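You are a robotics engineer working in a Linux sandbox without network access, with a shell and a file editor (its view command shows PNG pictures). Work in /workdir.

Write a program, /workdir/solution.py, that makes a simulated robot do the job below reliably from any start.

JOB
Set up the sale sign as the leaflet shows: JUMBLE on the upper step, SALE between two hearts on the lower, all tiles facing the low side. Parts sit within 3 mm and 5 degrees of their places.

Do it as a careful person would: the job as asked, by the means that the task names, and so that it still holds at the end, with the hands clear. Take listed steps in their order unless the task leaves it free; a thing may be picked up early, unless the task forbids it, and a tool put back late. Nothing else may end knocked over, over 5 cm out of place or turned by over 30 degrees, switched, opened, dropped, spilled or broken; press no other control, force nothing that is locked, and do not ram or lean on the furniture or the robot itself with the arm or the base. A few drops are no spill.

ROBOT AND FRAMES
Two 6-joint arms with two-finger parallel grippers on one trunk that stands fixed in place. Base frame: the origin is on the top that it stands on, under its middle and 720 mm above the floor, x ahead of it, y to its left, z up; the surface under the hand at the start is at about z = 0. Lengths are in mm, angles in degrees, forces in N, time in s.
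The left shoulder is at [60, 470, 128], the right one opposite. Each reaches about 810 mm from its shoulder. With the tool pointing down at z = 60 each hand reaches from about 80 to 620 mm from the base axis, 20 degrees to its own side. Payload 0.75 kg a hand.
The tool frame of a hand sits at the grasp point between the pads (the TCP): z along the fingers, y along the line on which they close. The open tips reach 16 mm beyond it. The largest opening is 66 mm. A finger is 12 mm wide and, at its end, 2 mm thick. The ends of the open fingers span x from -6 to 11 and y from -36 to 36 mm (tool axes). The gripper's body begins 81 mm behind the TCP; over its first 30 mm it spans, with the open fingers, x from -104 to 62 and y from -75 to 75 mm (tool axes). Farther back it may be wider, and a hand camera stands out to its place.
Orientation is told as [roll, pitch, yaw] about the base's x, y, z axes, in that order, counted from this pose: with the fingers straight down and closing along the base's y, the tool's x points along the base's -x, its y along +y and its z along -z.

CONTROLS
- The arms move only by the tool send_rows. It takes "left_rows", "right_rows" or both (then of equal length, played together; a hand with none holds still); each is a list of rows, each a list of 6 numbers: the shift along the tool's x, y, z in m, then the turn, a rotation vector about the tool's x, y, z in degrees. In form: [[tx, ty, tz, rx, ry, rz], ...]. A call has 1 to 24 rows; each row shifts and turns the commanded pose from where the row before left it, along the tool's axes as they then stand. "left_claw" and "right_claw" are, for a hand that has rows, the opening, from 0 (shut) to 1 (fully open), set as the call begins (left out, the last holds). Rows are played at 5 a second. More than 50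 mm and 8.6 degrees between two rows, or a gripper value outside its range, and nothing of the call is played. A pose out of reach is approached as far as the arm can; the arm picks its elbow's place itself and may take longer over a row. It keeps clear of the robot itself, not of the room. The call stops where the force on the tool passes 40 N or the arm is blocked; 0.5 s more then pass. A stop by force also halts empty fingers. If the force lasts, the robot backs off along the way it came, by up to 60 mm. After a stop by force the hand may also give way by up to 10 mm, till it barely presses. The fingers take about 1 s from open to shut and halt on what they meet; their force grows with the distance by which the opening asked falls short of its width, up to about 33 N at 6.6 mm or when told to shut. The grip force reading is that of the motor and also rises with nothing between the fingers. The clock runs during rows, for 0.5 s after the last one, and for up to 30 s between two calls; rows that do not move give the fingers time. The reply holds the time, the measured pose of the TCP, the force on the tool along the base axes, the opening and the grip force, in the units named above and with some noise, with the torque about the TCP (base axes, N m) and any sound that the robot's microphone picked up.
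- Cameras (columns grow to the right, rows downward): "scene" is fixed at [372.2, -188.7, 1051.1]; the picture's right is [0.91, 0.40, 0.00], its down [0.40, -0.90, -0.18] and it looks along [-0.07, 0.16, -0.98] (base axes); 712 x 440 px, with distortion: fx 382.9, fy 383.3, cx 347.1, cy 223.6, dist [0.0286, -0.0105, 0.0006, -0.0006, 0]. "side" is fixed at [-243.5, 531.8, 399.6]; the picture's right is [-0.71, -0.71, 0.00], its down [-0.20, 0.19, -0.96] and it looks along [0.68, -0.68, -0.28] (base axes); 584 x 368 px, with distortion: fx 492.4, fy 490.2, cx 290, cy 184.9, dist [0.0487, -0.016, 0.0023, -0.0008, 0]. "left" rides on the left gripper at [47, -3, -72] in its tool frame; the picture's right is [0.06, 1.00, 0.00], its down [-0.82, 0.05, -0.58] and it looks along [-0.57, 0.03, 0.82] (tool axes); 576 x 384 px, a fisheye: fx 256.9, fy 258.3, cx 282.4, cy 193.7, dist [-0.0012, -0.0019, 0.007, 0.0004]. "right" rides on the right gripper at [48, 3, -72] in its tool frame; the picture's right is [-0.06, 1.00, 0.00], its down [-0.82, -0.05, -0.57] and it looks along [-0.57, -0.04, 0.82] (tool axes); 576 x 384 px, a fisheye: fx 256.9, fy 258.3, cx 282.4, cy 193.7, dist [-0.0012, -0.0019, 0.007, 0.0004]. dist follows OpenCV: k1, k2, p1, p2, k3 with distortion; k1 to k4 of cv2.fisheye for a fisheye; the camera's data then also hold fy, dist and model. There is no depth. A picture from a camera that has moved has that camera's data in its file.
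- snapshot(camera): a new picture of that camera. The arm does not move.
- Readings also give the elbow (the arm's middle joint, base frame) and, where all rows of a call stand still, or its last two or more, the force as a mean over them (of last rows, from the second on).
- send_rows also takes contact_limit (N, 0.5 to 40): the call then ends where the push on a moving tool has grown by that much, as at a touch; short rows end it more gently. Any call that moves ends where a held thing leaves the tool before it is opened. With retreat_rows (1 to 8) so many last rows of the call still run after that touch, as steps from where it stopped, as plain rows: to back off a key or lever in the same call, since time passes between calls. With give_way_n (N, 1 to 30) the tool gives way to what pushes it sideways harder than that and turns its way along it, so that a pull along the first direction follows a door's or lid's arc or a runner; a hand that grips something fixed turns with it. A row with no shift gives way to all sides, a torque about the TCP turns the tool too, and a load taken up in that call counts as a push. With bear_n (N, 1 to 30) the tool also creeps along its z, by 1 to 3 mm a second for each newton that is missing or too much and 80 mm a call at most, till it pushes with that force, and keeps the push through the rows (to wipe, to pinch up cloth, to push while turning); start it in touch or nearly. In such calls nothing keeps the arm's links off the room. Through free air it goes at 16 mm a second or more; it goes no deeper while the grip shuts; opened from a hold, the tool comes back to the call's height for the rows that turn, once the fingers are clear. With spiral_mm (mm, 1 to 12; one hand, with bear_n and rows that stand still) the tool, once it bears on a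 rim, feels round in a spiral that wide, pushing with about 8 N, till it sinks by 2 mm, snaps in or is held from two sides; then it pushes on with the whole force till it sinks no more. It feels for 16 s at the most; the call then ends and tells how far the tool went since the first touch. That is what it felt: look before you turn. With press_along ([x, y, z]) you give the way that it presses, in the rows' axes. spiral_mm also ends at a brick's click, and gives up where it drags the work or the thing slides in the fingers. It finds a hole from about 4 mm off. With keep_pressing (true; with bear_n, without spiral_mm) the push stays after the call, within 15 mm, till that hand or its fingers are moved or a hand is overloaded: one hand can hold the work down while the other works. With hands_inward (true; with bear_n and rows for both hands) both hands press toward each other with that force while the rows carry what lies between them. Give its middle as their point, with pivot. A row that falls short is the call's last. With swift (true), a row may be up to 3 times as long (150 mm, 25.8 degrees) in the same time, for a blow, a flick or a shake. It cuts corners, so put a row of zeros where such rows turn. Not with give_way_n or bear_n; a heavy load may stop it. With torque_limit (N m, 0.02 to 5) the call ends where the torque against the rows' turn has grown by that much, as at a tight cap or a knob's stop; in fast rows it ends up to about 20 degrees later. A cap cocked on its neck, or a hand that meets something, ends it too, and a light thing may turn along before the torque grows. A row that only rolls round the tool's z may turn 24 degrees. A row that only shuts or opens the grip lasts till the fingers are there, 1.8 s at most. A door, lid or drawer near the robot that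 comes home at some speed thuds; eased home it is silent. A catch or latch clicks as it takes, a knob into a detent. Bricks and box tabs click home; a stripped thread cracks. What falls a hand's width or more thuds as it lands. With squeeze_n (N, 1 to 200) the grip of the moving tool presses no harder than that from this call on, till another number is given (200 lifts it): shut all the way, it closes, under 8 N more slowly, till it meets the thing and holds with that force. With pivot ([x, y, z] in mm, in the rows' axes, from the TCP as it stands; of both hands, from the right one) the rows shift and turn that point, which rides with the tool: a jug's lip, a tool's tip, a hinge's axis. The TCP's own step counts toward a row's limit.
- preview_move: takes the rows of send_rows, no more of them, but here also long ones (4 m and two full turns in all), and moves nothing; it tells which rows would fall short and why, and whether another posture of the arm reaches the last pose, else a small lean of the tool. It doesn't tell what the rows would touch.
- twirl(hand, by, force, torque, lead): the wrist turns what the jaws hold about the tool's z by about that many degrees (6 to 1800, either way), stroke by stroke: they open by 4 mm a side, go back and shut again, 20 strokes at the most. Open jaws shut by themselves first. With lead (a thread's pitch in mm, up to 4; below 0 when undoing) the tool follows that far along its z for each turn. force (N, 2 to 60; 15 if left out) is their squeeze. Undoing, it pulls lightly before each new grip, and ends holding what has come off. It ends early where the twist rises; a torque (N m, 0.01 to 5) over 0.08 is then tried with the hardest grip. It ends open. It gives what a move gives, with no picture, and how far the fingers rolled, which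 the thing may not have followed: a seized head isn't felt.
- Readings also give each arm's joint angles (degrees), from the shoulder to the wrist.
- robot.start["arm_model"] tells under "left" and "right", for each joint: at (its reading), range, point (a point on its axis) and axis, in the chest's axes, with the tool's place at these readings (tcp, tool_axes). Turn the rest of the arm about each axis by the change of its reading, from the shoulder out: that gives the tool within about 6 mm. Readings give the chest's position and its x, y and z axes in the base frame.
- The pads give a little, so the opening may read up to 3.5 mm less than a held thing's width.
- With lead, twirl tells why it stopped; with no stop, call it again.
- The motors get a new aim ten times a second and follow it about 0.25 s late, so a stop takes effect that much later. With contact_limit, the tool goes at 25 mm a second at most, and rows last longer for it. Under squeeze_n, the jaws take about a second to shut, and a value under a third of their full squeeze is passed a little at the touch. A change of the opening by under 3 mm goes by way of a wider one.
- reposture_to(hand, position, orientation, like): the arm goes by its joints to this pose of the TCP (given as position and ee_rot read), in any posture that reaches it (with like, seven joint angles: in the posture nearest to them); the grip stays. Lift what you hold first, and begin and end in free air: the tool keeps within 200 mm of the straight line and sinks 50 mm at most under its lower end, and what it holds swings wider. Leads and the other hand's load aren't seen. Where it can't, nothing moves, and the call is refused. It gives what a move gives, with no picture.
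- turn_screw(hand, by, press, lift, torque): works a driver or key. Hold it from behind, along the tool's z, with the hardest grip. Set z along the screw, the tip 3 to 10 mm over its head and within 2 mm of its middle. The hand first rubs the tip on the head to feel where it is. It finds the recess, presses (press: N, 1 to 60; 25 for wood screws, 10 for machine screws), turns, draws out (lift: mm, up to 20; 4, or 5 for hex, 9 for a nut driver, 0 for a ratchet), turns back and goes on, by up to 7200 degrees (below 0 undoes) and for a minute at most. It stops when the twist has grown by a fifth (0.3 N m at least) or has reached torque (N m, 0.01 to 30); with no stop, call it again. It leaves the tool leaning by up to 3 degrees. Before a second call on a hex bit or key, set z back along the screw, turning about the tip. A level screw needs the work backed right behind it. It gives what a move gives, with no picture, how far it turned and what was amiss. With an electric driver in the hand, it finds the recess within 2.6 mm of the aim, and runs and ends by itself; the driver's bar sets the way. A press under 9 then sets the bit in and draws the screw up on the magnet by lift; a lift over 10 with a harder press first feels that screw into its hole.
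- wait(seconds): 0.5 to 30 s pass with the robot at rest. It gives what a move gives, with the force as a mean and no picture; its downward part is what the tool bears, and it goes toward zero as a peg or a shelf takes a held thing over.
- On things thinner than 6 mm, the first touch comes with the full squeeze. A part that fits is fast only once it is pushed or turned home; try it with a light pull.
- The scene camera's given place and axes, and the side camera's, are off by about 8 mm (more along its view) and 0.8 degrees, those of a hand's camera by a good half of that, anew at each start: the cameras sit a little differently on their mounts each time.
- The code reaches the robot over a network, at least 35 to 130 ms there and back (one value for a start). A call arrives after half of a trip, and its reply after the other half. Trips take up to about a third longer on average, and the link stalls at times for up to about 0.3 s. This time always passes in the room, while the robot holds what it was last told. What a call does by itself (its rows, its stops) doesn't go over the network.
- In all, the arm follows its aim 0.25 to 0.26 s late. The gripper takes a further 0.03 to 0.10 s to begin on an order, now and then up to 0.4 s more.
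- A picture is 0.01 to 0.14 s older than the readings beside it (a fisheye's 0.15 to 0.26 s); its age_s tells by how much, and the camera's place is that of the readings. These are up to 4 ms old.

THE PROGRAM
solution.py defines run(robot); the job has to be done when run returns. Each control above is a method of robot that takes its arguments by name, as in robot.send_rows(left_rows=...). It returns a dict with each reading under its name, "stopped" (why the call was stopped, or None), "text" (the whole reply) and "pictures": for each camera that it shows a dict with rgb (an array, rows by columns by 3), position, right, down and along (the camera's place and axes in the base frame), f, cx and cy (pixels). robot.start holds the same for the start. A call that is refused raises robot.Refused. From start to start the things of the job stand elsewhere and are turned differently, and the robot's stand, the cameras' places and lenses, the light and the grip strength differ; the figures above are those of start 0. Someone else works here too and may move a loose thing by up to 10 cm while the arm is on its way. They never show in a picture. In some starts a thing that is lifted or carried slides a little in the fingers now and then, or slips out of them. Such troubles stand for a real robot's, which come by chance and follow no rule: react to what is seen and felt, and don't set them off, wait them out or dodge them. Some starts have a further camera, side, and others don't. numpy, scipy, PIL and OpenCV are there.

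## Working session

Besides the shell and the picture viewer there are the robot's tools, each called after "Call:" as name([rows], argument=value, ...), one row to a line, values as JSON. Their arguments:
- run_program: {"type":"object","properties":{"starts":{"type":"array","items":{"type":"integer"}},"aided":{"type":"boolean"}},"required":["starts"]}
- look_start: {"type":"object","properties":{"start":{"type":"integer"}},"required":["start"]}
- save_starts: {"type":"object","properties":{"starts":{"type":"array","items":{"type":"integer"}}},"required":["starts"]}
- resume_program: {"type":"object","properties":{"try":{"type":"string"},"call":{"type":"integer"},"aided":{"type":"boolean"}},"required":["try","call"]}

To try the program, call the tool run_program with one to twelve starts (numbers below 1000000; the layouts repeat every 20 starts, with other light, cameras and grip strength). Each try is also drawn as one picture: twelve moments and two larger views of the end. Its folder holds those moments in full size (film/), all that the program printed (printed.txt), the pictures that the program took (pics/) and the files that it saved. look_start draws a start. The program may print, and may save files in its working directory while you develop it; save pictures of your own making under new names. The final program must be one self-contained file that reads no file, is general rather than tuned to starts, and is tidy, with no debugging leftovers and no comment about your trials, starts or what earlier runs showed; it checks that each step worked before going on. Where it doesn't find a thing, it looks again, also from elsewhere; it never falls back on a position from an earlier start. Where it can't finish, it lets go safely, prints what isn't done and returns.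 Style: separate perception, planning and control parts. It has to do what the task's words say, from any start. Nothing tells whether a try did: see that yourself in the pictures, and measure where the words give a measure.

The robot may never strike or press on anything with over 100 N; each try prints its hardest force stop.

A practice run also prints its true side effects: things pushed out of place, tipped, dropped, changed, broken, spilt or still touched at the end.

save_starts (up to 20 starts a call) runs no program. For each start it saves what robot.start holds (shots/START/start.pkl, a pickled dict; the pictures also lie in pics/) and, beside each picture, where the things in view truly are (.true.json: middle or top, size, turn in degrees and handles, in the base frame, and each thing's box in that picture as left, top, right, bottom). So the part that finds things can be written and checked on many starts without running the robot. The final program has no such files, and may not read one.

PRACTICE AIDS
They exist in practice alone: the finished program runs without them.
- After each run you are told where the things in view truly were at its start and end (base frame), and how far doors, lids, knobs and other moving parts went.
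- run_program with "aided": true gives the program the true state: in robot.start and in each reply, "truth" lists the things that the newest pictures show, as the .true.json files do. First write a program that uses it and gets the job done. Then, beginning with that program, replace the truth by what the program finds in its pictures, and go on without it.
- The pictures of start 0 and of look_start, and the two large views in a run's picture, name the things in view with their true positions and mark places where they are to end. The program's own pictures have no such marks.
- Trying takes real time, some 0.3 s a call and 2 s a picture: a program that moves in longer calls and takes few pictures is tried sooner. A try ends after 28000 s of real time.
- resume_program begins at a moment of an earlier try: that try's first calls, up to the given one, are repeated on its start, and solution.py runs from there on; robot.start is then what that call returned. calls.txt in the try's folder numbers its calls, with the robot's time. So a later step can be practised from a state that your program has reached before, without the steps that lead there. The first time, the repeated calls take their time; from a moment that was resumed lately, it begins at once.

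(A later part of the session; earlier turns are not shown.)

```bash
cd /workdir && cat src/50_plan.py
```

```text
# ======================================================================================
# Planning
# ======================================================================================

JOINT_LOWS = np.array([-160, -90, 36, -100, 12, -169])
JOINT_HIGHS = np.array([160, 66, 150, 100, 121, 169])
TRUNK = Box(frame((40, 0, 300)), np.array([55.0, 55.0, 300.0]))
TABLE = Box(frame((0, 0, -500)), np.array([2000.0, 2000.0, 500.0]))
HOVER = 42.0        # how far over a grasp or a set-down the hand pauses to look
SEAT_OPENING = 28.0     # to let go of a tile between the rows
PLAY = 11.0         # room between each open finger and the tile


def tool_pose(position, yaw, tilt=0.0):
    """Fingers down; a positive tilt lowers the camera's side of the hand."""
    return frame(position, turn(2, yaw) @ TOOL_DOWN @ turn(1, -np.asarray(tilt, float)))


@dataclass(frozen=True, eq=False)
class Grip:
    """How a tile is held: the tool's pose in the tile's frame, and the width between the fingers."""
    pose: np.ndarray
    width: float

    @property
    def opening(self):
        return min(self.width + 2 * PLAY, FULL_OPENING)

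    def slid_to(self, pose):
        """The grip after the fingers have shut from that pose in the tile's frame and squared the tile."""
        change = untwist(inverse(self.pose) @ pose)
        return Grip(self.pose @ twist(change * [1, 0, 1, 0, 1, 0]), self.width)

    @classmethod
    def of(cls, axis, sense, angle):
        """Closing along the tile's x (0) or y (1) axis, turned about it by the angle from over the top."""
        closing = sense * np.eye(3)[axis]
        approach = twist([0, 0, 0, *(closing * -angle)])[:3, :3] @ [0, 0, -1]
        rotation = np.array([np.cross(closing, approach), closing, approach]).T
        point = np.clip(-approach * [16, 16, 40], [-11, -9, -18], [11, 9, 18]) - 2 * rotation[:, 0]
        return cls(frame(point, rotation), 2 * TILE_HALF[axis])


# For a pocket the camera is on the reader's right, where the pockets are still open.
SEATING_GRIPS = [Grip.of(0, -1, angle) for angle in (0, 5, 10, 15, 20, -5, -10, -15, -20)]
STANDING_GRIPS = [Grip.of(*way) for way in itertools.product((0, 1), (-1, 1), (-15, 0, 15))]
RIGHTING_GRIPS = [Grip.of(*way) for way in itertools.product((0, 1), (-1, 1), (-45, 45))]
ALL_GRIPS = [Grip.of(axis, sense, angle) for axis in (0, 1) for sense in (-1, 1) for angle in np.arange(-180, 180, 7.5)]


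# A tile goes into its pocket leaning, one corner first, and is righted while that corner is drawn into
# the pocket's corner. Each row: the tile's corner from the pocket's (x, y, z), the lean about y and about x.
ENTRY_LOOK = [(4, 3.5, 24, 17, 13)]
ENTRY_APPROACH = [(4, 3.5, 18, 16.2, 12.5), (4, 3.5, 12, 15.5, 12), (4, 3.5, 6, 14.8, 11.5)]
ENTRY_CATCH = [(4, 3.5, 2, 14.3, 11.2), (4, 3.5, -1.5, 14, 11), (3.5, 2.5, -3.5, 13.4, 10.6), (1.5, 0.5, -4.5, 12.4, 10),
               (-0.3, -1.2, -5.5, 11, 9), (-1.2, -2, -7, 9.5, 7.5)]
ENTRY_HOME = [(-1.2, -2, -9, 7.5, 5.8), (-0.9, -1.4, -11, 5.2, 4), (-0.3, -0.6, -13, 3, 2.2), (0.4, 0.3, -14.5, 1, 0.8),
              (0.75, 0.7, -15.5, 0, 0)]
LEADING_CORNER = frame(-TILE_HALF)


def pocket_corner(stand, pocket):
    return stand @ frame(pocket.mouth - [TILE_HALF[0] + 0.75, POCKET_HALF_WIDTH, 0])


def entry_tools(stand, pocket, grip, rows, firmness=0.0):
    """The tool poses for rows of the entry; firmness draws the corner that many mm farther, and deeper."""
    rows = np.array(rows, float)
    corners = rows[:, :3] - firmness * (rows[:, :1] < 0) * [0.5, 1, 0.3]
    leaning = frame(corners, turn(1, -rows[:, 3]) @ turn(0, rows[:, 4]))
    return pocket_corner(stand, pocket) @ leaning @ inverse(LEADING_CORNER) @ grip.pose


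@dataclass
class Move:
    """One pick and place: to a pose on the board or, without one, to the tile's pocket."""
    hand: str
    grip: Grip
    goal: np.ndarray


class Planner:
    def __init__(self, scene, calibrations):
        self.scene, self.calibrations = scene, calibrations

    def obstacles(self, without=None):
        board = self.scene.board
        leaflet = board @ frame((BOARD_HALF[0] + 8, 0, 0), turn(1, 33)) @ frame((20, 0, 165))
        return [*stand_boxes(self.scene.stand), *self.scene.tile_boxes(without), TRUNK,
                Box(leaflet, np.array([20.0, BOARD_HALF[1], 165.0]))]

    def joints(self, hand, tools):
        """Joint angles for the tool pose(s); NaN where the arm would be near a limit."""
        joints = self.calibrations[hand].joints(tools)
        within = ((joints > JOINT_LOWS) & (joints < JOINT_HIGHS)).all(-1, keepdims=True)
        return np.where(within, joints, np.nan)

    def strain(self, hand, tools):
        """How awkward the pose(s) are for the arm; infinite when out of reach."""
        joints = self.joints(hand, tools)
        lean = np.degrees(np.arccos(np.clip(-tools[..., 2, 2], -1, 1)))
        cost = (np.maximum(58 - joints[..., 2], 0) / 12) ** 2 + (lean / 20) ** 2 + (joints[..., 5] / 200) ** 4
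        return np.where(np.isnan(cost) | (lean > 61), np.inf, cost)

    @staticmethod
    def clearance(tools, points, boxes, enough=25.0):
        """The least distance between the boxes and the points, carried to the tool pose(s)."""
        points = place(tools, points).reshape(-1, 3)
        least = enough
        for box in boxes:
            reach = np.abs(box.pose[:3, :3]) @ box.half + enough
            near = points[(np.abs(points - box.pose[:3, 3]) < reach).all(1)]
            if len(near):
                least = min(least, box.clearance(near).min())
        return least

    def room_to_grip(self, tool, opening, boxes, rise=HOVER):
        """The open hand's clearance on its way down to a pose."""
        tools = np.array([raised(tool, height) for height in np.linspace(0, rise, 4)])
        return self.clearance(tools, hand_points(opening), [*boxes, TABLE, board_box(self.scene.board)])

    def grip_cost(self, hand, tile_pose, grip, boxes, rise=HOVER, opening=None):
        tool = tile_pose @ grip.pose
        cost = self.strain(hand, np.array([tool, raised(tool, rise)])).max()
        if np.isfinite(cost):
            room = self.room_to_grip(tool, opening or grip.opening, boxes, rise)
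            cost += np.inf if room < 2 else (max(12 - room, 0) / 4) ** 2
        return cost

    def room_to_enter(self, hand, pocket, grip, boxes):
        """The hand's clearance while it brings a tile into the pocket; negative if it can't get there."""
        tools = entry_tools(self.scene.stand, pocket, grip, [ENTRY_LOOK[0], ENTRY_CATCH[2], ENTRY_HOME[-1]])
        if np.isnan(self.calibrations[hand].joints(tools)).any():
            return -np.inf
        return self.clearance(tools, hand_points(grip.width), boxes)

    def seating_cost(self, hand, pocket, grip, boxes):
        """The right hand is preferred: the entry leans toward its shoulder."""
        stand = self.scene.stand
        cost = self.grip_cost(hand, stand @ pocket.seat, grip, boxes, opening=SEAT_OPENING)
        leaning = entry_tools(stand, pocket, grip, [ENTRY_LOOK[0], ENTRY_CATCH[2]])
        if np.isinf(cost + self.strain(hand, leaning).max()) or self.room_to_enter(hand, pocket, grip, boxes) < 4:
            return np.inf
        return cost + (6 if hand == "left" else 0)

    def placing_costs(self, tile, target):
        """The cost of each way (hand, grip) by which the tile can be put into its pocket or at its home."""
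        boxes = self.obstacles(tile)
        if isinstance(target, Pocket):
            costs = {(hand, grip): self.seating_cost(hand, target, grip, boxes)
                     for hand in self.calibrations for grip in SEATING_GRIPS}
        else:
            costs = {(hand, grip): self.grip_cost(hand, target.pose, grip, boxes)
                     for hand in self.calibrations for grip in STANDING_GRIPS}
        return {way: cost for way, cost in costs.items() if np.isfinite(cost)}

    def best_way(self, tile_pose, placing_costs, boxes):
        """The cheapest of those ways by which a tile can also be taken from that pose: cost, hand, grip."""
        best = (np.inf, None, None)
        for (hand, grip), cost in sorted(placing_costs.items(), key=lambda item: item[1]):
            if cost < best[0]:
                cost += self.grip_cost(hand, tile_pose, grip, boxes)
                best = min(best, (cost, hand, grip), key=lambda way: way[0])
        return best

    def free_spots(self, boxes):
        """Points on the board with room round them."""
        grid = np.stack(np.meshgrid(np.arange(-140, 141, 20), np.arange(-330, 331, 30), BOARD_TOP + 20), -1)
        spots = place(self.scene.board, grid.reshape(-1, 3))
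        boxes = [*boxes, *(tile.box for tile in self.scene.gone if tile.pose[2, 3] < 50)]
        return spots[np.all([box.clearance(spots) > 46 for box in boxes], 0), :2]

    def is_free(self, goal, grip, tile):
        """Whether the tile, and the hand that lets go of it, have room at the goal."""
        boxes = self.obstacles(tile)
        return self.clearance(goal, TILE_POINTS, boxes) > 8 and self.room_to_grip(goal @ grip.pose, grip.opening, boxes) > -2

    def next_move(self, tile, target):
        """The next pick and place that brings the tile toward its pocket or home; None if there is none."""
        boxes = self.obstacles(tile)
        placing_costs = self.placing_costs(tile, target)
        if not placing_costs:
            return None
        cost, hand, grip = self.best_way(tile.pose, placing_costs, boxes)
        if cost < 12 and (hand == "right" or not any(way[0] == "right" for way in placing_costs)):
            return Move(hand, grip, None if isinstance(target, Pocket) else target.pose)
        picks = [(self.grip_cost(hand, tile.pose, grip, boxes) + grip.width / 16, hand, grip)
                 for hand in self.calibrations for grip in ALL_GRIPS]
        picks = [pick for pick in picks if np.isfinite(pick[0])]
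        righting_costs = dict.fromkeys(itertools.product(self.calibrations, RIGHTING_GRIPS), 0.0)
        return (self.move_aside(tile, picks, (UPRIGHT,), placing_costs) or self.move_aside(tile, picks, (UPRIGHT,))
                or self.move_aside(tile, picks, LYING, righting_costs))

    def move_aside(self, tile, picks, rests, onward_costs=None):
        """The cheapest move by one of the picks (cost, hand, grip) that lays the tile on a free spot.

        With onward costs, it has to be a spot from which the tile can be taken by one of those ways.
        """
        boxes = self.obstacles(tile)
        yaws = np.arange(-180, 180, 30) + heading(self.scene.stand[:, 0])
        goals = np.array([frame((*spot, BOARD_TOP + rest_height(rest)), turn(2, yaw) @ rest)
                          for spot in self.free_spots(boxes) for yaw in yaws for rest in rests])
        if not picks or not len(goals):
            return None
        carrying = np.linalg.norm(goals[:, :2, 3] - tile.pose[:2, 3], axis=1) / 300
        onward = np.min([cost + self.strain(hand, raised(goals @ grip.pose, HOVER))
                         for (hand, grip), cost in onward_costs.items()], 0) if onward_costs else 0
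        estimates = np.array([cost + carrying + onward + self.strain(hand, raised(goals @ grip.pose, HOVER))
                              for cost, hand, grip in picks])
        best = (np.inf, None)
        for index in np.argsort(estimates, axis=None)[:400]:
            if estimates.flat[index] >= best[0]:
                break
            (cost, hand, grip), goal = picks[index // len(goals)], goals[index % len(goals)]
            cost += self.grip_cost(hand, goal, grip, boxes) + carrying[index % len(goals)]
            if cost < best[0] and onward_costs:
                cost += self.best_way(goal, onward_costs, boxes)[0]
            if cost < best[0]:
                best = (cost, Move(hand, grip, goal))
        return best[1]

    def line(self, hand, start, end, step=12.0):
        """Joint angles along the straight way between two tool poses; None if the arm can't follow it."""
        change = untwist(inverse(start) @ end)
        count = int(max(np.linalg.norm(change[:3]) / step, np.linalg.norm(change[3:]) / 4)) + 1
        path = self.calibrations[hand].joints(start @ twist(np.linspace(0, 1, count + 1)[1:, None] * change))
        return None if np.isnan(path).any() else path

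    def lifted(self, hand, tool, height):
        """Joint angles with the tool at that height at least, drawn toward the shoulder as far as need be."""
        inward = unit((self.calibrations[hand].foot[:3, 3] - tool[:3, 3]) * [1, 1, 0])
        shifts = np.arange(0, 121, 10)[:, None] * inward + [0, 0, max(height - tool[2, 3], 0)]
        joints = self.calibrations[hand].joints(frame(shifts) @ tool)
        good = joints[:, 2] > JOINT_LOWS[2] - 4
        return joints[good.argmax()] if good.any() else None

    def within_reach(self, hand, tool):
        joints = self.lifted(hand, tool, 0)
        return tool if joints is None else self.calibrations[hand].tool(joints)

    def route(self, hand, start, goal, points, boxes):
        """Joint paths (up, across, down) from joint angles to a tool pose: the lowest that keeps clear."""
        calibration = self.calibrations[hand]
        end, begin = calibration.joints(goal), calibration.tool(start)
        if np.isnan(end).any():
            return None
        tile_tops = Box(raised(TABLE.pose, BOARD_TOP + 2 * TILE_HALF[2]), TABLE.half)
        best = (-np.inf, None)
        for height in (0, 125, 150, 175, 200, 225, 260):
            up, down = self.lifted(hand, begin, height), self.lifted(hand, goal, height)
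            if up is None or down is None:
                break
            legs = [self.line(hand, begin, calibration.tool(up)), between(up, down),
                    self.line(hand, calibration.tool(down), goal)]
            if any(leg is None for leg in legs):
                continue
            rooms = [self.clearance(calibration.tool(leg), points, [*boxes, floor])
                     for leg, floor in zip(legs, (TABLE, tile_tops, TABLE))]
            room = min(rooms[0] + 14, rooms[1], rooms[2] + 8)
            if room > best[0]:
                best = (room, [leg for leg, first in zip(legs, (start, up, down)) if np.abs(leg[-1] - first).max() > 0.05])
            if room >= 18:
                break
        return best[1] if best[0] > 4 else None

    def viewpoint(self, joints, point, bearings, slants, reach, without=None):
        """Hand and tool pose from which the camera sees the point; None if there is none.

        It looks along one of the bearings, by one of the slants from straight down, and from that far.
        Earlier bearings and slants are preferred.
        """
        boxes, options = self.obstacles(without), []
        for hand, bearing, slant, off_axis in itertools.product(joints, bearings, slants, (12, 22, 32, 42, 52)):
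            eye = point - turn(2, bearing) @ turn(1, -slant) @ [0, 0, -reach]
            tool = tool_pose((0, 0, 0), bearing, slant - off_axis)
            tool[:3, 3] = eye - tool[:3, :3] @ self.calibrations[hand].mount[:3, 3]
            cost = self.strain(hand, tool) + np.abs(self.joints(hand, tool) - joints[hand]).max() / 90
            if np.isfinite(cost):
                cost += (max(off_axis - 22, 0) / 25) ** 2 + 4 * hidden_by(boxes, eye, point[None], 8)[0]
                options.append((cost + 0.3 * list(bearings).index(bearing) + slants.index(slant), hand, tool))
        for _, hand, tool in sorted(options, key=lambda option: option[0]):
            if self.clearance(tool, hand_points(FULL_OPENING), self.obstacles()) > 18 and tool[2, 3] > 108:
                return hand, tool
        return None


def between(start, end, step=3.5):
    """Joint angles on the straight way in joint space, without the start."""
    count = int(np.abs((end - start) * [1, 1, 1, 0.5, 0.5, 0.25]).max() / step) + 1
    return start + np.linspace(0, 1, count + 1)[1:, None] * (end - start)
```

```bash
cd /workdir && cat src/70_job.py; cat dev/devrun.py dev/rec.py dev/summ.sh
```

```text
# ======================================================================================
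# The job
# ======================================================================================

# Hand poses in the stand's frame that show the stand from several sides and the tiles at each end.
SURVEY = {"left": [((-85, 270, 230), 0, 0), ((60, 330, 240), -90, 0), ((-90, 170, 210), -60, 15)],
          "right": [((-10, -20, 210), 90, 15), ((-60, -90, 200), 30, -10), ((60, -330, 240), 90, 0),
                    ((-85, -270, 230), 0, 0)]}
# Hand poses over the table, to the hand's own side, from which to seek the stand.
OVERVIEWS = [((330, 130, 260), 0), ((260, 200, 280), -45), ((400, 250, 260), -45), ((300, 330, 280), 0)]
OVER_ALL = 210.0      # a height of the hand at which a held tile clears the whole sign
ALL_ROUND = list(range(0, 360, 45))
TIME_ALLOWED = 4500.0       # seconds


class Job:
    def __init__(self, robot):
        self.robot = robot
        self.arms = {hand: Arm(robot, hand) for hand in ("right", "left")}
        self.scene = Scene()
        self.planner = Planner(self.scene, {hand: arm.calibration for hand, arm in self.arms.items()})
        self.surveyed = False
        self.doubted_from = None    # the camera's pose for a picture that lacked the stand, till that is cleared up
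        self.poor_views = []        # camera poses from which that proved a false alarm
        self.sought = set()     # lacking colours that a whole search did not turn up

    # ---- moving about ----

    def drive(self, arm, tool, opening=None):
        """Takes the hand to a pose by a way that keeps clear of everything known."""
        points = hand_points(max(arm.opening, opening or 0))
        if arm.tile:
            points = np.vstack([points, place(inverse(arm.grip.pose), TILE_POINTS)])
        legs = self.planner.route(arm.hand, arm.joints, tool, points, self.planner.obstacles(arm.tile))
        if legs is None:
            raise Mishap(f"no clear way for the {arm.hand} hand")
        for leg in legs:
            arm.follow(leg, opening if leg is legs[-1] else None)
        if opening and abs(arm.opening - opening) > 1.5:
            arm.set_opening(opening)

    def travel(self, arm, tool, opening=None):
        """Drives there, after the other hand has made way."""
        for other in self.arms.values():
            if other is not arm and distance(other.tool, tool) < 400:
                self.park(other)
        self.drive(arm, tool, opening)

    def park(self, arm):
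        parked = tool_pose(arm.calibration.foot[:3, 3] + [260, 0, 230], 0)
        if distance(arm.tool, parked) > 40:
            self.drive(arm, parked)

    def go_straight(self, arm, tool, step=12.0, **options):
        path = self.planner.line(arm.hand, arm.tool, tool, step)
        if path is None:
            raise Mishap(f"the {arm.hand} hand cannot reach there")
        arm.follow(path, **options)

    def rise(self, arm, height, step=12.0):
        self.go_straight(arm, raised(arm.tool, height), step)

    # ---- looking ----

    def look(self, arm, data=None):
        """A picture from the hand. Where the stand shows, it teaches the arm's calibration.

        Once the work has begun the stand may creep, so from then on its place is learnt too.
        """
        picture, calibration, scene = arm.picture(data), arm.calibration, self.scene
        held = [] if arm.tile is None else [Box(arm.tool @ inverse(arm.grip.pose), TILE_HALF + 2)]
        slide = slide_covariance(picture.pose, scene.stand, 1.0, 0.3) * self.surveyed
        fit = scene.fit_stand(picture, calibration.camera_covariance(picture.joints) + slide, held, arm.tile)
        picture.last_fit = fit
        if is_stand(fit):
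            calibration.learn_camera(picture.joints, scene.stand @ inverse(fit.pose), fit.covariance + slide)
            picture.pose = calibration.camera(picture.joints)
            picture.stand = picture.pose @ fit.pose
            if self.surveyed:
                scene.note_stand(picture, fit)
        elif is_no_stand(fit) and all(distance(picture.pose, pose) > 25 for pose in self.poor_views):
            self.doubted_from = picture.pose
        return picture

    @property
    def stand_in_doubt(self):
        return self.doubted_from is not None

    def view(self, point, bearings, slants, reach, without=None):
        """A picture of the point by whichever hand can take it; None if neither can."""
        joints = {hand: arm.joints for hand, arm in self.arms.items() if arm.tile is None}
        choice = self.planner.viewpoint(joints, point, bearings, slants, reach, without)
        if choice is None:
            return None
        arm = self.arms[choice[0]]
        self.travel(arm, choice[1], FULL_OPENING)
        return self.look(arm)

    def find_mount(self, arm):
        """Learns how the camera sits on the hand, from the fingers' outline against the table."""
        calibration = arm.calibration
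        mount = see_mount(arm.picture(self.robot.start["pictures"][arm.hand]), calibration.given_mount, arm.opening)
        for yaw in (25, -50, 25):
            if mount is None:
                self.go_straight(arm, frame(arm.tool[:3, 3], turn(2, yaw) @ arm.tool[:3, :3]))
                mount = see_mount(arm.picture(), calibration.given_mount, arm.opening)
        if mount:
            calibration.learn_mount(*mount)

    def discover_stand(self, arm, data=None):
        picture = arm.picture(data)
        return self.scene.discover_stand(picture, arm.calibration.camera_covariance(picture.joints))

    def seek_stand(self):
        """Looks for the stand from high over the table, with either hand in turn."""
        doubted_from = self.doubted_from
        for arm in self.arms.values():
            if arm.tool[2, 3] < OVER_ALL:
                self.go_straight(arm, self.planner.within_reach(arm.hand, raised(arm.tool, OVER_ALL - arm.tool[2, 3])))
        for ((x, y, z), yaw), arm in itertools.product(OVERVIEWS, self.arms.values()):
            side = 1 if arm.hand == "left" else -1
            tool = tool_pose((x, side * y, z), side * yaw)
            with suppress(Mishap):
                self.travel(arm, tool, None if arm.tile else FULL_OPENING) if self.surveyed else self.go_straight(arm, tool)
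                unmoved = self.surveyed and self.look(arm).stand is not None
                if unmoved or self.discover_stand(arm):
                    self.poor_views = [*self.poor_views, doubted_from] if unmoved else []
                    self.doubted_from = None
                    return
        raise GiveUp("the stand is not to be seen")

    def get_bearings(self):
        """Finds stand, board and tiles, and calibrates both arms on the way."""
        scene = self.scene
        for arm in self.arms.values():
            self.find_mount(arm)
        if not any(self.discover_stand(arm) for arm in self.arms.values()):
            self.seek_stand()
        pictures = []
        for arm in self.arms.values():
            arm.calibration.anchor = scene.stand
            pictures.append((arm, self.look(arm)))
        scene.board = board_under([picture for _, picture in pictures], scene.stand)
        for hand, views in SURVEY.items():
            arm = self.arms[hand]
            for view in views:
                try:
                    self.travel(arm, self.planner.within_reach(hand, scene.stand @ tool_pose(*view)))
                except Mishap:
                    continue
                pictures.append((arm, self.look(arm)))
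        for arm, picture in pictures:
            picture.pose = arm.calibration.camera(picture.joints)
        scene.board = board_under([picture for _, picture in pictures], scene.stand)
        for _, picture in pictures:
            scene.note_tiles(picture, picture.middle(), 230)
        scene.take_stock()
        self.surveyed = True

    def read_face(self, tile):
        """Looks at the tile's broad side, to tell its face from its back and its top from its foot."""
        normal = tile.pose[:3, 0]
        if abs(normal[2]) > 0.7:
            bearings, slants = ALL_ROUND, (15, 30)
        else:
            offsets = np.roll([0, 25, -25, 45, -45], -2 * tile.looks)
            sides = (0,) if tile.face > SURE else (0, 180)
            bearings, slants = [heading(normal) + side + offset for offset in offsets for side in sides], (45, 32)
        tile.looks += 1
        picture = self.view(tile.pose[:3, 3], bearings, slants, 190, tile)
        if picture is not None:
            self.scene.note_tiles(picture, tile.pose[:3, 3], 130, (resting(tile.pose),))

    def search(self, colour):
        """Looks over the board, the likeliest places first, till the lacking tile shows."""
        scene = self.scene
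        grid = np.array(list(itertools.product((-110, 0, 110), (-280, -140, 0, 140, 280), [BOARD_TOP + 20])))
        points, near = list(place(scene.board, grid)), scene.last_seen(colour)
        if near is None:
            points.sort(key=lambda point: -np.linalg.norm(point - scene.stand[:3, 3]))
        else:
            points = [np.array([*near[:2], BOARD_TOP + 20]), *sorted(points, key=lambda point: np.linalg.norm(point - near))]
        for point in points:
            picture = self.view(point, ALL_ROUND, (15, 30), 250)
            if self.stand_in_doubt:
                return
            if picture is not None:
                spot = scene.stray_paint(picture, colour, point, 170)
                if spot is not None:
                    views = [self.view(spot, bearing + np.array([0, 30, -30]), (35, 22), 200) for bearing in (0, 120, 240)]
                    scene.note_stray([picture, *filter(None, views)], colour, spot)
                scene.note_tiles(picture, point, 170, ALL_RESTS)
                if colour not in scene.lacking():
                    return
        self.sought.add(colour)

    def view_sign(self, point, offsets, slants, reach):
        """A picture of a point of the stand's frame, from the low side."""
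        stand = self.scene.stand
        return self.view(place(stand, point[None])[0], np.add(offsets, heading(stand[:, 0])), slants, reach)

    def check_seat(self, tile, picture):
        """Unless the picture or one of three more shows the tile well seated, it counts as loose again."""
        sighting = picture and self.scene.see_seated(tile, picture)
        for offsets, slants in (((0, 15, -15), (45, 35)), ((30, 50, -50), (35, 25)), ((-30, -60, 70), (25, 15))):
            if sighting and sits_well(sighting):
                return
            picture = self.view_sign(tile.pocket.seat[:3, 3] + [0, 0, 10], offsets, slants, 180)
            if self.stand_in_doubt:
                raise Mishap("the stand doesn't show where it was")
            sighting = (picture and self.scene.see_seated(tile, picture)) or sighting
        if not (sighting and sits_well(sighting)):
            print(f"{tile.pocket} doesn't sit right")
            self.scene.unseat(tile, sighting)

    def inspect(self):
        """Looks over the whole sign, two pockets of each step at a time."""
        if self.stand_in_doubt:
            self.seek_stand()
        for along in (96, 0, -96):
            picture = self.view_sign(np.array([0, along, UPPER.top]), (0, 15, -15, 30, -30), (48, 40, 32), 210)
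            for pocket in self.scene.filled_pockets():
                if abs(pocket.mouth[1] - along) < POCKET_PITCH:
                    self.check_seat(self.scene.tile_in(pocket), picture)
        return True

    # ---- handling tiles ----

    def take(self, arm, tile, grip):
        """Grips the tile and lifts it. Returns False, with nothing touched, if things aren't as they were."""
        expected = tile.pose
        self.travel(arm, raised(expected @ grip.pose, HOVER), grip.opening)
        if tile not in self.scene.note_tiles(self.look(arm), expected[:3, 3], 110, (resting(expected),)):
            self.scene.doubt(tile, 0.7)
            return False
        tool = tile.pose @ grip.pose
        cramped = self.planner.room_to_grip(tool, grip.opening, self.planner.obstacles(tile)) < 0
        if cramped or self.stand_in_doubt or angle_between(tile.pose, expected) > 20:
            return False
        arm.settle(raised(tool, HOVER), 3.0)
        self.go_straight(arm, tool)
        if distance(arm.tool, tool) < 14:
            arm.settle(tool, 3.0)
        if distance(arm.tool, tool) > 8:
            raise Mishap("the fingers did not get round the tile")
        in_hand = inverse(tile.pose) @ arm.tool
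        arm.set_opening(0)
        if not arm.spans(grip.width):
            raise Mishap(f"the fingers closed to {arm.opening} mm")
        arm.tile, arm.grip = tile, grip.slid_to(in_hand)
        self.rise(arm, 30)
        return True

    def sight_held(self, arm):
        """Looks at the held tile and corrects the grip by what shows; returns the picture."""
        picture = self.look(arm)
        fit = see_held_tile(picture, arm.calibration.mount, inverse(arm.grip.pose))
        if fit.share < 0.5 or not arm.spans(arm.grip.width):
            raise Mishap("the tile doesn't show in the fingers")
        arm.grip = Grip(inverse(arm.calibration.mount @ fit.pose), arm.grip.width)
        arm.tile.pose = arm.tool @ inverse(arm.grip.pose)
        return picture

    def release(self, arm, opening):
        """Lets go and rises clear of the tile."""
        tile = arm.tile
        tile.pose, tile.precision = arm.tool @ inverse(arm.grip.pose), 0.0
        arm.set_opening(opening)
        arm.tile = None
        self.rise(arm, HOVER)

    def set_down(self, arm, goal):
        """Lays the held tile on the board, after a look that the place is still free."""
        tile, tool = arm.tile, goal @ arm.grip.pose
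        self.travel(arm, self.planner.within_reach(arm.hand, raised(frame(-25 * tool[:3, 0] * [1, 1, 0]) @ tool, 85)))
        self.scene.note_tiles(self.sight_held(arm), goal[:3, 3], 90, held=tile)
        tool = goal @ arm.grip.pose
        if self.stand_in_doubt or not self.planner.is_free(goal, arm.grip, tile):
            raise Mishap("the place for the tile is no longer free")
        self.drive(arm, raised(tool, 25))
        arm.settle(raised(tool, 25), 3.0, 1)
        self.go_straight(arm, raised(tool, -1), 7, touching=True)
        if distance(arm.tool, tool) > 9:
            raise Mishap("the tile did not get down to the board")
        self.release(arm, arm.grip.opening)
        tile.pose, tile.looks = laid_level(tile.pose), 0

    def enter(self, arm, pocket, firmness):
        """One go at the pocket; True if the tile is home. Firmness draws it harder into the corner."""
        self.travel(arm, entry_tools(self.scene.stand, pocket, arm.grip, ENTRY_LOOK)[0])
        stand = self.sight_held(arm).stand
        if self.stand_in_doubt:
            raise Mishap("the stand doesn't show where it was")
        if self.planner.room_to_enter(arm.hand, pocket, arm.grip, self.planner.obstacles(arm.tile)) < -3:
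            raise Mishap("the tile has slid too far in the fingers")
        stand = self.scene.stand if stand is None else stand

        def follow(rows, touching):
            joints = arm.calibration.joints(entry_tools(stand, pocket, arm.grip, rows, firmness))
            if np.isnan(joints).any():
                raise Mishap("the pocket is out of reach")
            arm.follow(joints, touching=touching)
            self.corner = (inverse(pocket_corner(stand, pocket)) @ arm.tool @ inverse(arm.grip.pose) @ LEADING_CORNER)[:3, 3]
            self.note_corner()
            return -self.corner[2]

        follow(ENTRY_APPROACH, False)
        if follow(ENTRY_CATCH, True) > 0.8 and follow(ENTRY_HOME, True) > 11:
            return True
        self.rise(arm, 25, 6)
        return False

    def note_corner(self):
        pass

    def seat(self, arm, pocket):
        """Brings the held tile into its pocket, lets go and checks how it sits."""
        over_pocket = entry_tools(self.scene.stand, pocket, arm.grip, ENTRY_LOOK)[0]
        self.travel(arm, self.planner.within_reach(arm.hand, raised(over_pocket, UPPER.top + 30 - pocket.step.top)))
        self.sight_held(arm)
        if self.stand_in_doubt:
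            raise Mishap("the stand doesn't show where it was")
        if not any(self.enter(arm, pocket, firmness) for firmness in (0, 0, 1, 1.5)):
            raise Mishap("the tile did not go in")
        tile = arm.tile
        self.release(arm, SEAT_OPENING)
        tile.pose, tile.pocket = self.scene.stand @ pocket.seat, pocket
        self.check_seat(tile, self.look(arm))

    def put_aside(self, arm):
        """Lays the held tile on a free spot, upright if the grip allows."""
        for rests in ((UPRIGHT,), LYING):
            move = self.planner.move_aside(arm.tile, [(0, arm.hand, arm.grip)], rests)
            if move:
                return self.set_down(arm, move.goal)
        raise Mishap("there is no place to lay the tile down")

    def let_go(self, arm):
        """The last resort: lowers the held tile onto whatever is known to lie below it, and lets go."""
        tile, boxes = arm.tile, self.planner.obstacles(arm.tile)
        points = np.vstack([hand_points(arm.opening), place(inverse(arm.grip.pose), TILE_POINTS)])
        depth = place(arm.tool, points)[:, 2].min() - BOARD_TOP
        depth = next((down for down in np.arange(4, depth, 2)
                      if self.planner.clearance(raised(arm.tool, -down), points, boxes) < 0), depth)
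        with suppress(Mishap):
            self.go_straight(arm, raised(arm.tool, -depth), 6, touching=True)
        with suppress(Mishap):
            self.release(arm, arm.grip.opening)
        self.scene.doubt(tile, 2)

    def clear_hand(self, arm):
        """After a mishap: notes a tile that is lost, and raises a hand that is among things."""
        arm.rest()
        if arm.tile:
            arm.tile.pose = arm.tool @ inverse(arm.grip.pose)
            if not arm.spans(arm.grip.width):
                self.scene.doubt(arm.tile, 2)
                arm.tile = None
        low = self.planner.clearance(arm.tool, hand_points(arm.opening), self.planner.obstacles()) < 10
        if arm.tile is None and low and arm.opening < FULL_OPENING - 8:
            arm.set_opening(arm.opening + 8)
        if arm.tile or low:
            self.rise(arm, 35, 8)

    # ---- the steps ----

    def advance(self, target):
        """The next step toward filling a pocket or a spare tile's home; False if there is none."""
        lacking = [colour for colour in self.scene.lacking() if colour not in self.sought]
        if self.stand_in_doubt or lacking:
            self.seek_stand() if self.stand_in_doubt else self.search(lacking[0])
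            return True
        for tile in self.scene.candidates(target.colour):
            if tile.unread:
                self.read_face(tile)
                return True
            move = self.planner.next_move(tile, target)
            if move:
                arm = self.arms[move.hand]
                if self.take(arm, tile, move.grip):
                    self.seat(arm, target) if move.goal is None else self.set_down(arm, move.goal)
                return True
        return False

    def recover(self):
        """Gets both hands empty and clear."""
        for _ in range(4):
            try:
                for arm in self.arms.values():
                    self.clear_hand(arm)
                if self.stand_in_doubt:
                    self.seek_stand()
                for arm in self.arms.values():
                    if arm.tile:
                        self.put_aside(arm)
                return
            except Mishap as mishap:
                print(f"Mishap while clearing the hands: {mishap}")
        for arm in self.arms.values():
            if arm.tile:
                self.let_go(arm)

    def attempt(self, step, *arguments):
        """The step's result; None after a mishap, which leaves both hands empty and clear."""
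        if max(arm.time for arm in self.arms.values()) > TIME_ALLOWED:
            raise GiveUp("it takes too long")
        try:
            return step(*arguments)
        except Mishap as mishap:
            print(f"Mishap: {mishap}")
            self.recover()
            return None

    def fill(self, target):
        for _ in range(24):
            if self.scene.is_done(target) or self.attempt(self.advance, target) is False:
                return

    def set_up_sign(self):
        self.get_bearings()
        for _ in range(4):
            self.sought.clear()
            for target in (*POCKETS, *self.scene.homes):
                self.fill(target)
            if self.attempt(self.inspect) and not self.scene.undone():
                return
        raise GiveUp("the tries are used up")

    def withdraw(self):
        for arm in self.arms.values():
            try:
                if arm.tile:
                    self.let_go(arm)
                if self.scene.board is not None:
                    self.park(arm)
            except (Mishap, GiveUp) as trouble:
                print(f"The {arm.hand} hand stays where it is: {trouble}")

    def work(self):
        try:
            self.set_up_sign()
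            print("The sign is set up.")
        except (Mishap, GiveUp) as trouble:
            undone = [str(target) for target in self.scene.undone()]
            print(f"Giving up, since {trouble}. Not done: {'; '.join(undone) or 'the last check'}.")
        self.withdraw()


def run(robot):
    Job(robot).work()
"""dev wrapper: runs lib.Job with diagnostics written to out.txt"""
import sys; sys.path.insert(0,'/workdir/dev')
import lib, traceback, builtins
from tools import *
from rec import Rec
F=None; RB=None
def log(*a): F.write(f'{RB.t:5.0f} '+' '.join(str(x) for x in a)+'\n'); F.flush()
def fmt(v): return ' '.join(f'{x:.1f}' for x in v)
def wrap(cls,name,before=None,after=None):
    f=getattr(cls,name)
    def g(self,*a,**k):
        if before: before(self,*a,**k)
        r=f(self,*a,**k)
        if after: after(self,r,*a,**k)
        return r
    setattr(cls,name,g)
def snap(j): RB.mark('state',n=sum(e[0]=='snapshot' for e in RB.log),state=pickle.dumps((j.scene,{h:(a.calibration,a.joints,a.opening,a.grip,a.tile and j.scene.tiles.index(a.tile)) for h,a in j.arms.items()})))
def install():
    lib.print=lambda *a: (log('PRINT',*a),builtins.print(*a))
    wrap(Job,'get_bearings',after=lambda j,r: (log('bearings',len(j.scene.tiles),'tiles',[len(a.calibration.sightings) for a in j.arms.values()],' '.join(f'{t.colour[:3]}:{t.trust:.1f}/{t.face:.1f}' for t in j.scene.tiles)),setattr(j,'stand0',j.scene.stand)))
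    wrap(Arm,'rest',after=lambda a,r: snap(JOB))
    def ini(j,r,*a):
        global JOB; JOB=j
    wrap(Job,'__init__',after=ini)
    def tk(j,arm,tile,grip): j._p=tile.pose
    wrap(Job,'take',before=tk,after=lambda j,r,arm,tile,grip: log('take',arm.hand,tile.colour,r,f'w{grip.width:.0f}/{arm.opening} moved',fmt(untwist(inverse(j._p)@tile.pose)[[0,1,5]]),'at',fmt(tile.pose[:3,3]),'off',fmt(untwist(inverse(grip.pose)@arm.grip.pose)[[0,2,4]]) if r else ''))
    def sh(j,arm): j._g=arm.grip.pose
    wrap(Job,'sight_held',before=sh,after=lambda j,p,arm: log('  held',fmt(untwist(inverse(j._g)@arm.grip.pose)[[0,2,4]]),f'stand {p.last_fit.matched}/{p.last_fit.tried}',fmt(untwist(inverse(j.stand0)@j.scene.stand)[[0,1,5]]),'local',fmt(untwist(inverse(j.scene.stand)@p.stand)[:3]) if p.stand is not None else ''))
    wrap(Job,'note_corner',after=lambda j,r: log('  corner',fmt(j.corner)))
    wrap(Job,'read_face',after=lambda j,r,t: log('read_face',t.colour,f'{t.face:.1f} {t.top:.1f}'))
    wrap(Job,'search',before=lambda j,c: log('search',c,j.scene.last_seen(c)),after=lambda j,r,c: log('  lacking',j.scene.lacking()))
    wrap(Job,'seek_stand',before=lambda j: log('seek_stand'),after=lambda j,r: log('  stand',fmt(j.scene.stand[:2,3])))
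    wrap(Job,'set_down',after=lambda j,r,arm,g: log('set_down',fmt(g[:3,3])))
    wrap(Scene,'see_seated',after=lambda s,r,t,p: log('  sits',t.pocket.letter,r and sits_well(r),r and f'{r.quality:.2f} {fmt(untwist(r.pose))} glyph {r.face:.1f} {r.top:.1f}',f'stand {p.last_fit.matched}/{p.last_fit.tried}'))
def run(robot,main=None):
    global F,RB
    F=open('out.txt','w'); RB=Rec(robot); install()
    try: (main or lib.run)(RB)
    except Exception: traceback.print_exc(file=F); print('EXCEPTION')
    RB.save(); F.close()
"""dev only: records calls, and prints against the truth"""
import pickle, time, numpy as np
class Rec:
    def __init__(s,robot): s.robot=robot; s.start=robot.start; s.Refused=robot.Refused; s.log=[('start',None,robot.start)]; s.truth=robot.start.get('truth'); s.t=0; s.last=None; s.limit=1200
    def __getattr__(s,n):
        def f(**k):
            r=getattr(s.robot,n)(**k); s.log.append((n,k,r))
            if 't' in r: s.t=r['t']; s.last=r
            if s.t>s.limit: raise TimeoutError('dev time limit')
            if r.get('truth'): s.truth=r['truth']
            return r
        return f
    def mark(s,name,**k): s.log.append(('mark:'+name,k,None))
    def save(s): pickle.dump(s.log,open('log.pkl','wb'))
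#!/bin/bash
# anomalies in the logs of a batch
for d in /workdir/runs/$1_start*; do f=$d/out.txt
echo "== $(basename $d) $(grep bearings $f | cut -c1-32) entries $(( $(grep -c corner $f) )) faces $(grep -c read_face $f) setdowns $(grep -c set_down $f) end $(tail -1 $f | cut -c1-40)"
grep -E "PRINT|False|None|search|seek|Error" $f | grep -v "sign is set" | cut -c1-130 | head -${2:-8}
grep held $f | awk '{ if ($3>4||$3<-4||$4>6||$4<-5||$5>5||$5<-5) printf " slide@%s(%s %s %s)",$1,$3,$4,$5}'; grep "take.*True" $f | awk '{ if ($8>3||$8<-3||$9>3||$9<-3||$10>4||$10<-4) printf " moved@%s(%s %s %s)",$1,$8,$9,$10}'; echo
done | grep -v '^$'
```

```bash
cd /workdir && cat dev/tools.py dev/v.py dev/t9.py dev/t10.py dev/t6.py dev/t7.py dev/ed.py; ls runs; cat runs/010_start26/out.txt | head -50
```

```text
import sys,pickle,json,time; sys.path.insert(0,'/workdir/dev')
from lib import *
np.set_printoptions(linewidth=200,suppress=True,precision=2)
def truth(s):
    th={}
    for c in['scene','left','right','side']:
        for t in json.load(open(f'/workdir/shots/{s%20}/pics/000_{c}.true.json'))['things']: th[(t['name'],tuple(t['centre']))]=t
    return list(th.values())
def true_stand(T): c=[t for t in T if 'stand' in t['name']][0]; return frame((*c['centre'][:2],0),turn(2,c['yaw']+90))
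def true_tiles(T): return [(t['name'].split()[0].replace('heart','white'),frame(t['centre'],turn(2,t['yaw']+90))) for t in T if 'tile' in t['name']]
def start(s): return pickle.load(open(f'/workdir/shots/{s}/start.pkl','rb'))
def canvas(p,sc=1,mask=True):
    im=p.rgb[...,::-1].copy()
    if mask: im[p.clear==0]=im[p.clear==0]*.6+(60,0,0)
    return cv2.resize(im.astype(np.uint8),None,fx=sc,fy=sc,interpolation=cv2.INTER_CUBIC)
def dots(im,uv,sc=1,col=(0,255,0)):
    for u in uv: cv2.circle(im,tuple(np.round(((u+.5)*sc-.5)*16).astype(int)),12,col,-1,cv2.LINE_AA,4)
def wire(im,p,T,half,sc=1,col=(0,255,0)):
    C=np.array(list(itertools.product((-1,1),repeat=3)))
    for a,b in itertools.combinations(C,2):
        if abs(a-b).sum()==2:
            uv=(p.pixels(place(T,np.linspace(a*half,b*half,8)))+.5)*sc-.5; cv2.polylines(im,[np.round(uv*16).astype(np.int32)],False,col,1,cv2.LINE_AA,4)
def sheet(ims,n,name='/workdir/m1.png'):
    h=max(i.shape[0] for i in ims); w=max(i.shape[1] for i in ims); ims=[np.pad(i,((0,h-i.shape[0]),(0,w-i.shape[1]),(0,0))) for i in ims]
    ims=ims+[np.zeros_like(ims[0])]*((-len(ims))%n); cv2.imwrite(name,np.vstack([np.hstack(ims[i:i+n]) for i in range(0,len(ims),n)]))
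def loadset(name='set1'):
    for s,h,i,p in pickle.load(open(f'/workdir/dev/{name}.pkl','rb')):
        q=Picture.__new__(Picture); q.__dict__.update(p.__dict__); q.rgb=p.rgb.astype(np.float32); q.clear=p.clear.astype(np.float32); yield s,h,i,q
class FakeRobot:
    def __init__(s,start): s.start=start
_L={}
def load(run):
    if run not in _L: _L.clear(); _L[run]=pickle.load(open(f'/workdir/runs/{run}/log.pkl','rb'))
    return _L[run]
def replay(run,only=None):
    """yields (index, time, job, arm, picture data, truth) for every snapshot of a logged run"""
    L=load(run); n=0; t=0; state=None
    for i,(name,kw,r) in enumerate(L):
        if r and 't' in r: t=r['t']
        if name=='mark:state': state=kw['state']
        if name=='snapshot':
            n+=1; hand=kw['camera']
            if hand not in('left','right') or (only and not only(n,t)): continue
            j=Job(FakeRobot(L[0][2])); sc,arms=pickle.loads(state); j.scene=sc; j.surveyed=len(sc.tiles)>0
            for h,(c,q,o,g,ti) in arms.items():
                a=j.arms[h]; a.calibration,a.joints,a.opening,a.grip=c,q,o,g; a.tile=None if ti is None else sc.tiles[ti]
            j.planner=Planner(sc,{h:a.calibration for h,a in j.arms.items()})
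            tr=r.get('truth') or next((e[2]['truth'] for e in L[i:] if e[2] and e[2].get('truth')),None)
            yield n,t,j,j.arms[hand],r['pictures'][hand],tr
def at(run,t):
    """the last snapshot at or before that time"""
    return list(replay(run,lambda n,tt: t-25<tt<=t+.6))[-1]
"""v.py run:t run:t ... : shows the pictures nearest those times with the scene's tiles"""
from tools import *
ims=[]
for a in sys.argv[1:]:
    run,ts=a.split(':')
    for t in ts.split(','):
        n,tt,j,arm,d,tr=at(run,float(t)); p=j.look(arm,d); im=canvas(p,1.3,False)
        for x in j.scene.tiles:
            if x is not arm.tile and not x.pocket and distance(x.pose,p.pose)<400: wire(im,p,x.pose,TILE_HALF,1.3)
        f=p.last_fit; uv=p.project(place(f.pose,f.edges.points)); dots(im,uv[f.hits],1.3,(255,255,0)); dots(im,uv[~f.hits],1.3,(0,0,255))
        cv2.putText(im,f'{run} {tt:.0f} {arm.hand} {p.last_fit.matched}/{p.last_fit.tried}',(5,20),0,.6,(0,255,255),2); ims.append(im[:440,40:-40])
sheet(ims,min(3,len(ims)))
# would the in-hand seating check have fired in logged runs?
from tools import *
for run in sys.argv[1:]:
    out=[]
    for n,t,j,arm,d,tr in replay(run,lambda n,t:t<690):
        if arm.tile is None or arm.hand=='left': continue
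        k=j.scene.undone()[0]; j.robot.wait=None
        f=see_held_tile(arm.picture(d),arm.calibration.mount,inverse(arm.grip.pose)); g=Grip(inverse(arm.calibration.mount@f.pose),arm.grip.width)
        out.append(round(float(j.planner.room_to_enter('right',k,g,j.planner.obstacles(arm.tile))),1))
    print(run,out)
from tools import *
n,t,j,arm,d,tr=at('010_start36',447-4)
tile=j.scene.candidates('teal')[0]; k=POCKETS[7]; m=j.planner.next_move(tile,k); print(t,m.hand,m.goal[:3,3],heading(m.goal[:,0]),m.grip.width)
n,t,j,arm,d,tr=at('010_start36',454); print(t,arm.tool,arm.joints)
p=arm.picture(d); f=see_held_tile(p,arm.calibration.mount,inverse(arm.grip.pose)); arm.grip=Grip(inverse(arm.calibration.mount@f.pose),arm.grip.width)
goal=raised(m.goal@arm.grip.pose,25); print(goal,arm.calibration.joints(goal),arm.calibration.joints(m.goal@m.grip.pose),arm.calibration.joints(raised(m.goal@m.grip.pose,42)))
pts=np.vstack([hand_points(arm.opening),place(inverse(arm.grip.pose),TILE_POINTS)]); P=j.planner; c=arm.calibration
for h in (0,125,150):
    up,down=P.lifted('left',arm.tool,h),P.lifted('left',goal,h); print(h,up,down)
    legs=[P.line('left',arm.tool,c.tool(up)),between(up,down),P.line('left',c.tool(down),goal)]
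    print([None if l is None else P.clearance(c.tool(l),pts,P.obstacles(arm.tile)) for l in legs])
# sequential replay with carried calibration and stand: drift, shares, seat checks
from tools import *
for run in sys.argv[1:]:
    cal=None; rows=[]; seats=[]; t0=time.time()
    for n,t,j,arm,d,tr in replay(run,lambda n,t:t<(712 if run=='009_start8' else 740)):
        if j.scene.stand is None: continue
        if cal is None:
            if not all(np.allclose(a.calibration.anchor,j.scene.stand) or True for a in j.arms.values()): continue
            cal={h:a.calibration for h,a in j.arms.items()}; stand=st0=j.scene.stand
            for c in cal.values(): c.anchor=stand
        for h,a in j.arms.items(): a.calibration=cal[h]
        j.scene.move_stand(stand); p=j.look(arm,d); stand=j.scene.stand; f=p.last_fit
        cw=crosswise_hits(f)
        rows.append((t,f.matched,f.tried,is_stand(f),is_no_stand(f),*untwist(inverse(st0)@stand)[[0,1,5]],cw.mean() if len(cw) else 1))
        if arm.tile is None and 20<arm.opening<30:
            x=j.scene.tile_in(j.scene.filled_pockets()[-1]); r=j.scene.see_seated(x,p); seats.append((bool(r and sits_well(r)),r is None,r.quality if r else 1,*(untwist(r.pose) if r else np.zeros(6))))
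        if len(j.scene.filled_pockets())>=8 and arm.tile is None and arm.opening>60:
            for x in list(j.scene.tiles):
                if x.pocket and abs((inverse(stand)@frame(p.middle()))[1,3]-x.pocket.mouth[1])<50:
                    k=x.pocket; r=j.scene.see_seated(x,p); seats.append((bool(r and sits_well(r)),r is None,r.quality if r else 1,*(untwist(r.pose) if r else np.zeros(6))))
    a=np.array(rows,float); big=a[:,2]>60; s=np.array(seats,float)
    print(run,len(a),f'{(time.time()-t0)/len(a):.2f}s; not stand {(~a[big,3].astype(bool)).sum()} no_stand {a[:,4].sum()} share pct',np.percentile(a[big,1]/a[big,2],[0,5,50]),'max drift',np.abs(a[:,5:8]).max(0),'end',a[-1,5:8])
    print('   seats',len(s),'ok',s[:,0].sum(),'none',s[:,1].sum(),'share',np.percentile(s[:,2],[0,50]),'max',np.abs(s[:,3:]).max(0),flush=True)
    for r in a[big&(a[:,3]==0)]: print('     ',r)
# jumps in the truth that the grippers don't explain
from tools import *
for run in sys.argv[1:]:
    L=load(run); known=[]; t=0; out=[]; trail=[]
    for name,kw,r in L:
        if not r: continue
        t=r.get('t',t)
        for h in('left','right'):
            if f'{h}_position' in r and r[f'{h}_width']<45: trail.append((t,np.array(r[f'{h}_position'])))
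        for th in r.get('truth') or []:
            c=np.array(th['centre']); same=[k for k in known if k[0]==th['name']]
            near=min(same,key=lambda k:np.linalg.norm(k[1]-c)) if same else None
            if near is not None and np.linalg.norm(near[1]-c)<4: near[1]=c; near[2]=t; continue
            held=any(np.linalg.norm(p-c)<55 for tt,p in trail[-12:])
            if near is not None and not held and t>45: out.append(f"{t:.0f} {th['name'][:8]} {c} from {near[1]} (seen {near[2]:.0f})")
            known.append([th['name'],c,t])
    print(run,len(out),*out[:8],sep='\n   ')
def sub(f,a,b):
    f='/workdir/'+f; s=open(f).read(); assert s.count(a)==1,(f,a,s.count(a)); open(f,'w').write(s.replace(a,b))
def between(f,a,b,new):
    f='/workdir/'+f; s=open(f).read(); assert s.count(a)==1,(f,a,s.count(a)); i=s.index(a); j=s.index(b,i+len(a)) if b else len(s); open(f,'w').write(s[:i]+new+s[j:])
002_start5
003_start0
004_start4
004_start6
004_start7
005_start12
005_start4
006_start12
006_start4
006_start9
007_start0
007_start11
007_start4
008_start0
008_start1
008_start11
008_start2
008_start3
008_start4
009_start10
009_start14
009_start17
009_start18
009_start5
009_start8
010_start26
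010_start27
010_start29
010_start32
010_start33
010_start35
010_start36
010_start39
010_start40
010_start41
010_start42
010_start43
   43 bearings 15 tiles [5, 4] yel:1.0/1.6 tea:1.0/2.9 red:0.8/2.0 pur:1.0/3.2 whi:1.0/2.9 gre:0.8/0.0 whi:0.8/1.6 pur:0.6/0.6 tea:0.1/0.0 gre:0.8/1.4 blu:0.4/0.8 pin:0.6/0.0 ora:0.5/1.0 bro:0.5/1.2 blu:0.3/1.1
   61 take left red True w18/16.9 moved -0.6 1.1 -1.9 at 544.9 95.8 43.4 off -0.9 1.3 0.3
   69   held -0.0 1.7 1.5 stand 164/188 0.1 0.0 -0.1 local 0.0 0.0 0.1
   78 set_down 263.9 37.4 42.0
   93 take right red True w18/16.9 moved -0.3 1.9 0.4 at 265.6 38.6 41.4 off -1.4 1.5 -0.1
   97   held 2.8 4.3 1.8 stand 110/122 0.1 0.5 -0.1 local 0.1 0.3 -0.4
  100   held 0.5 -0.1 -0.9 stand 148/163 0.2 0.3 -0.0 local 0.1 -0.1 0.0
  101   corner 1.5 4.9 5.5
  103   corner 0.0 1.0 -3.2
  105   corner -0.0 1.3 -13.5
  109   sits J True 0.97 0.2 1.4 -0.2 -0.1 -0.3 -0.2 glyph 0.0 0.0 stand 144/168
  126 take right orange True w18/16.9 moved 1.2 2.4 -1.0 at 406.2 -420.6 41.4 off 1.2 0.1 0.3
  138   held -1.2 3.3 0.3 stand 174/188 0.2 0.1 0.1 local 0.1 0.0 -0.0
  143   held -0.0 0.1 -0.0 stand 192/200 0.3 0.2 0.1 local -0.0 0.1 0.1
  145   corner 2.9 5.3 7.1
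  147   corner 0.3 1.0 -3.5
  148   corner -0.1 1.2 -13.6
  153   sits U True 0.91 0.1 1.3 -0.6 -0.4 -0.2 -0.7 glyph 0.0 0.0 stand 228/254
  166 take right yellow True w18/16.9 moved 0.5 0.9 -0.2 at 354.8 -332.4 41.5 off 0.7 -0.1 0.1
  173   held 0.0 -2.3 -2.0 stand 196/205 0.1 -0.0 0.1 local -0.0 -0.2 0.1
  177   held 0.1 -0.2 -0.2 stand 199/206 0.1 -0.1 0.1 local -0.1 -0.0 0.2
  179   corner 4.2 3.9 7.9
  181   corner 0.6 1.3 -3.9
  182   corner 0.6 1.2 -13.8
  187   sits M True 0.97 0.2 1.0 -0.7 -1.1 0.3 0.0 glyph 0.0 0.0 stand 250/298
  195 read_face green 2.0 4.0
  210 take left green True w18/16.9 moved -1.5 0.2 -0.3 at 492.0 189.0 42.6 off 0.2 1.2 0.2
  218   held 1.0 -2.1 -2.3 stand 101/141 -0.2 0.7 0.2 local 0.0 0.3 0.2
  228 set_down 263.2 7.4 42.0
  243 take right green True w18/16.9 moved -0.1 -0.1 -0.1 at 263.3 8.0 41.4 off -0.3 0.6 0.2
  252   held 0.0 2.0 -0.2 stand 197/204 0.1 -0.1 0.1 local 0.1 -0.1 -0.2
  259   held 0.0 -0.1 -0.0 stand 206/216 0.2 -0.1 0.1 local -0.1 -0.0 0.3
  260   corner 4.1 4.6 8.9
  262   corner 0.2 1.4 -3.3
  264   corner 0.4 1.2 -13.7
  268   sits B True 0.86 0.1 0.9 -0.6 -0.6 -0.1 0.4 glyph 0.0 0.0 stand 276/331
  279 take right blue True w18/16.9 moved 0.0 0.5 -0.4 at 278.5 -348.8 42.5 off -0.2 -0.4 -0.1
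  287   held -0.5 1.3 0.0 stand 210/216 -0.0 0.1 0.1 local -0.0 -0.0 0.1
  292   held 0.0 -0.0 0.0 stand 213/230 0.2 -0.2 0.1 local -0.0 -0.1 0.3
  293   corner 2.3 4.9 6.2
  295   corner 0.4 1.7 -5.1
  297   corner 0.2 1.8 -13.7
  301   sits L True 1.00 0.1 0.6 -0.4 -0.7 -0.3 -0.3 glyph 0.0 0.0 stand 310/363
  317 take left purple True w18/16.9 moved -0.9 0.9 1.0 at 449.6 102.7 41.9 off -0.6 0.9 0.1
  324   held -0.6 1.9 0.3 stand 104/143 -0.5 0.7 0.1 local 0.1 0.4 -0.1
  333 set_down 263.2 7.4 42.0
  352 take right purple True w18/16.9 moved 0.3 0.0 0.4 at 266.6 8.3 41.5 off -1.6 1.5 0.1
  362   held -0.1 0.3 -0.1 stand 194/206 0.1 0.3 0.1 local 0.2 0.1 -0.3
  366   held 0.0 -0.0 -0.0 stand 189/217 0.1 0.5 0.1 local -0.1 0.3 0.2
  367   corner 4.5 4.2 7.0
```

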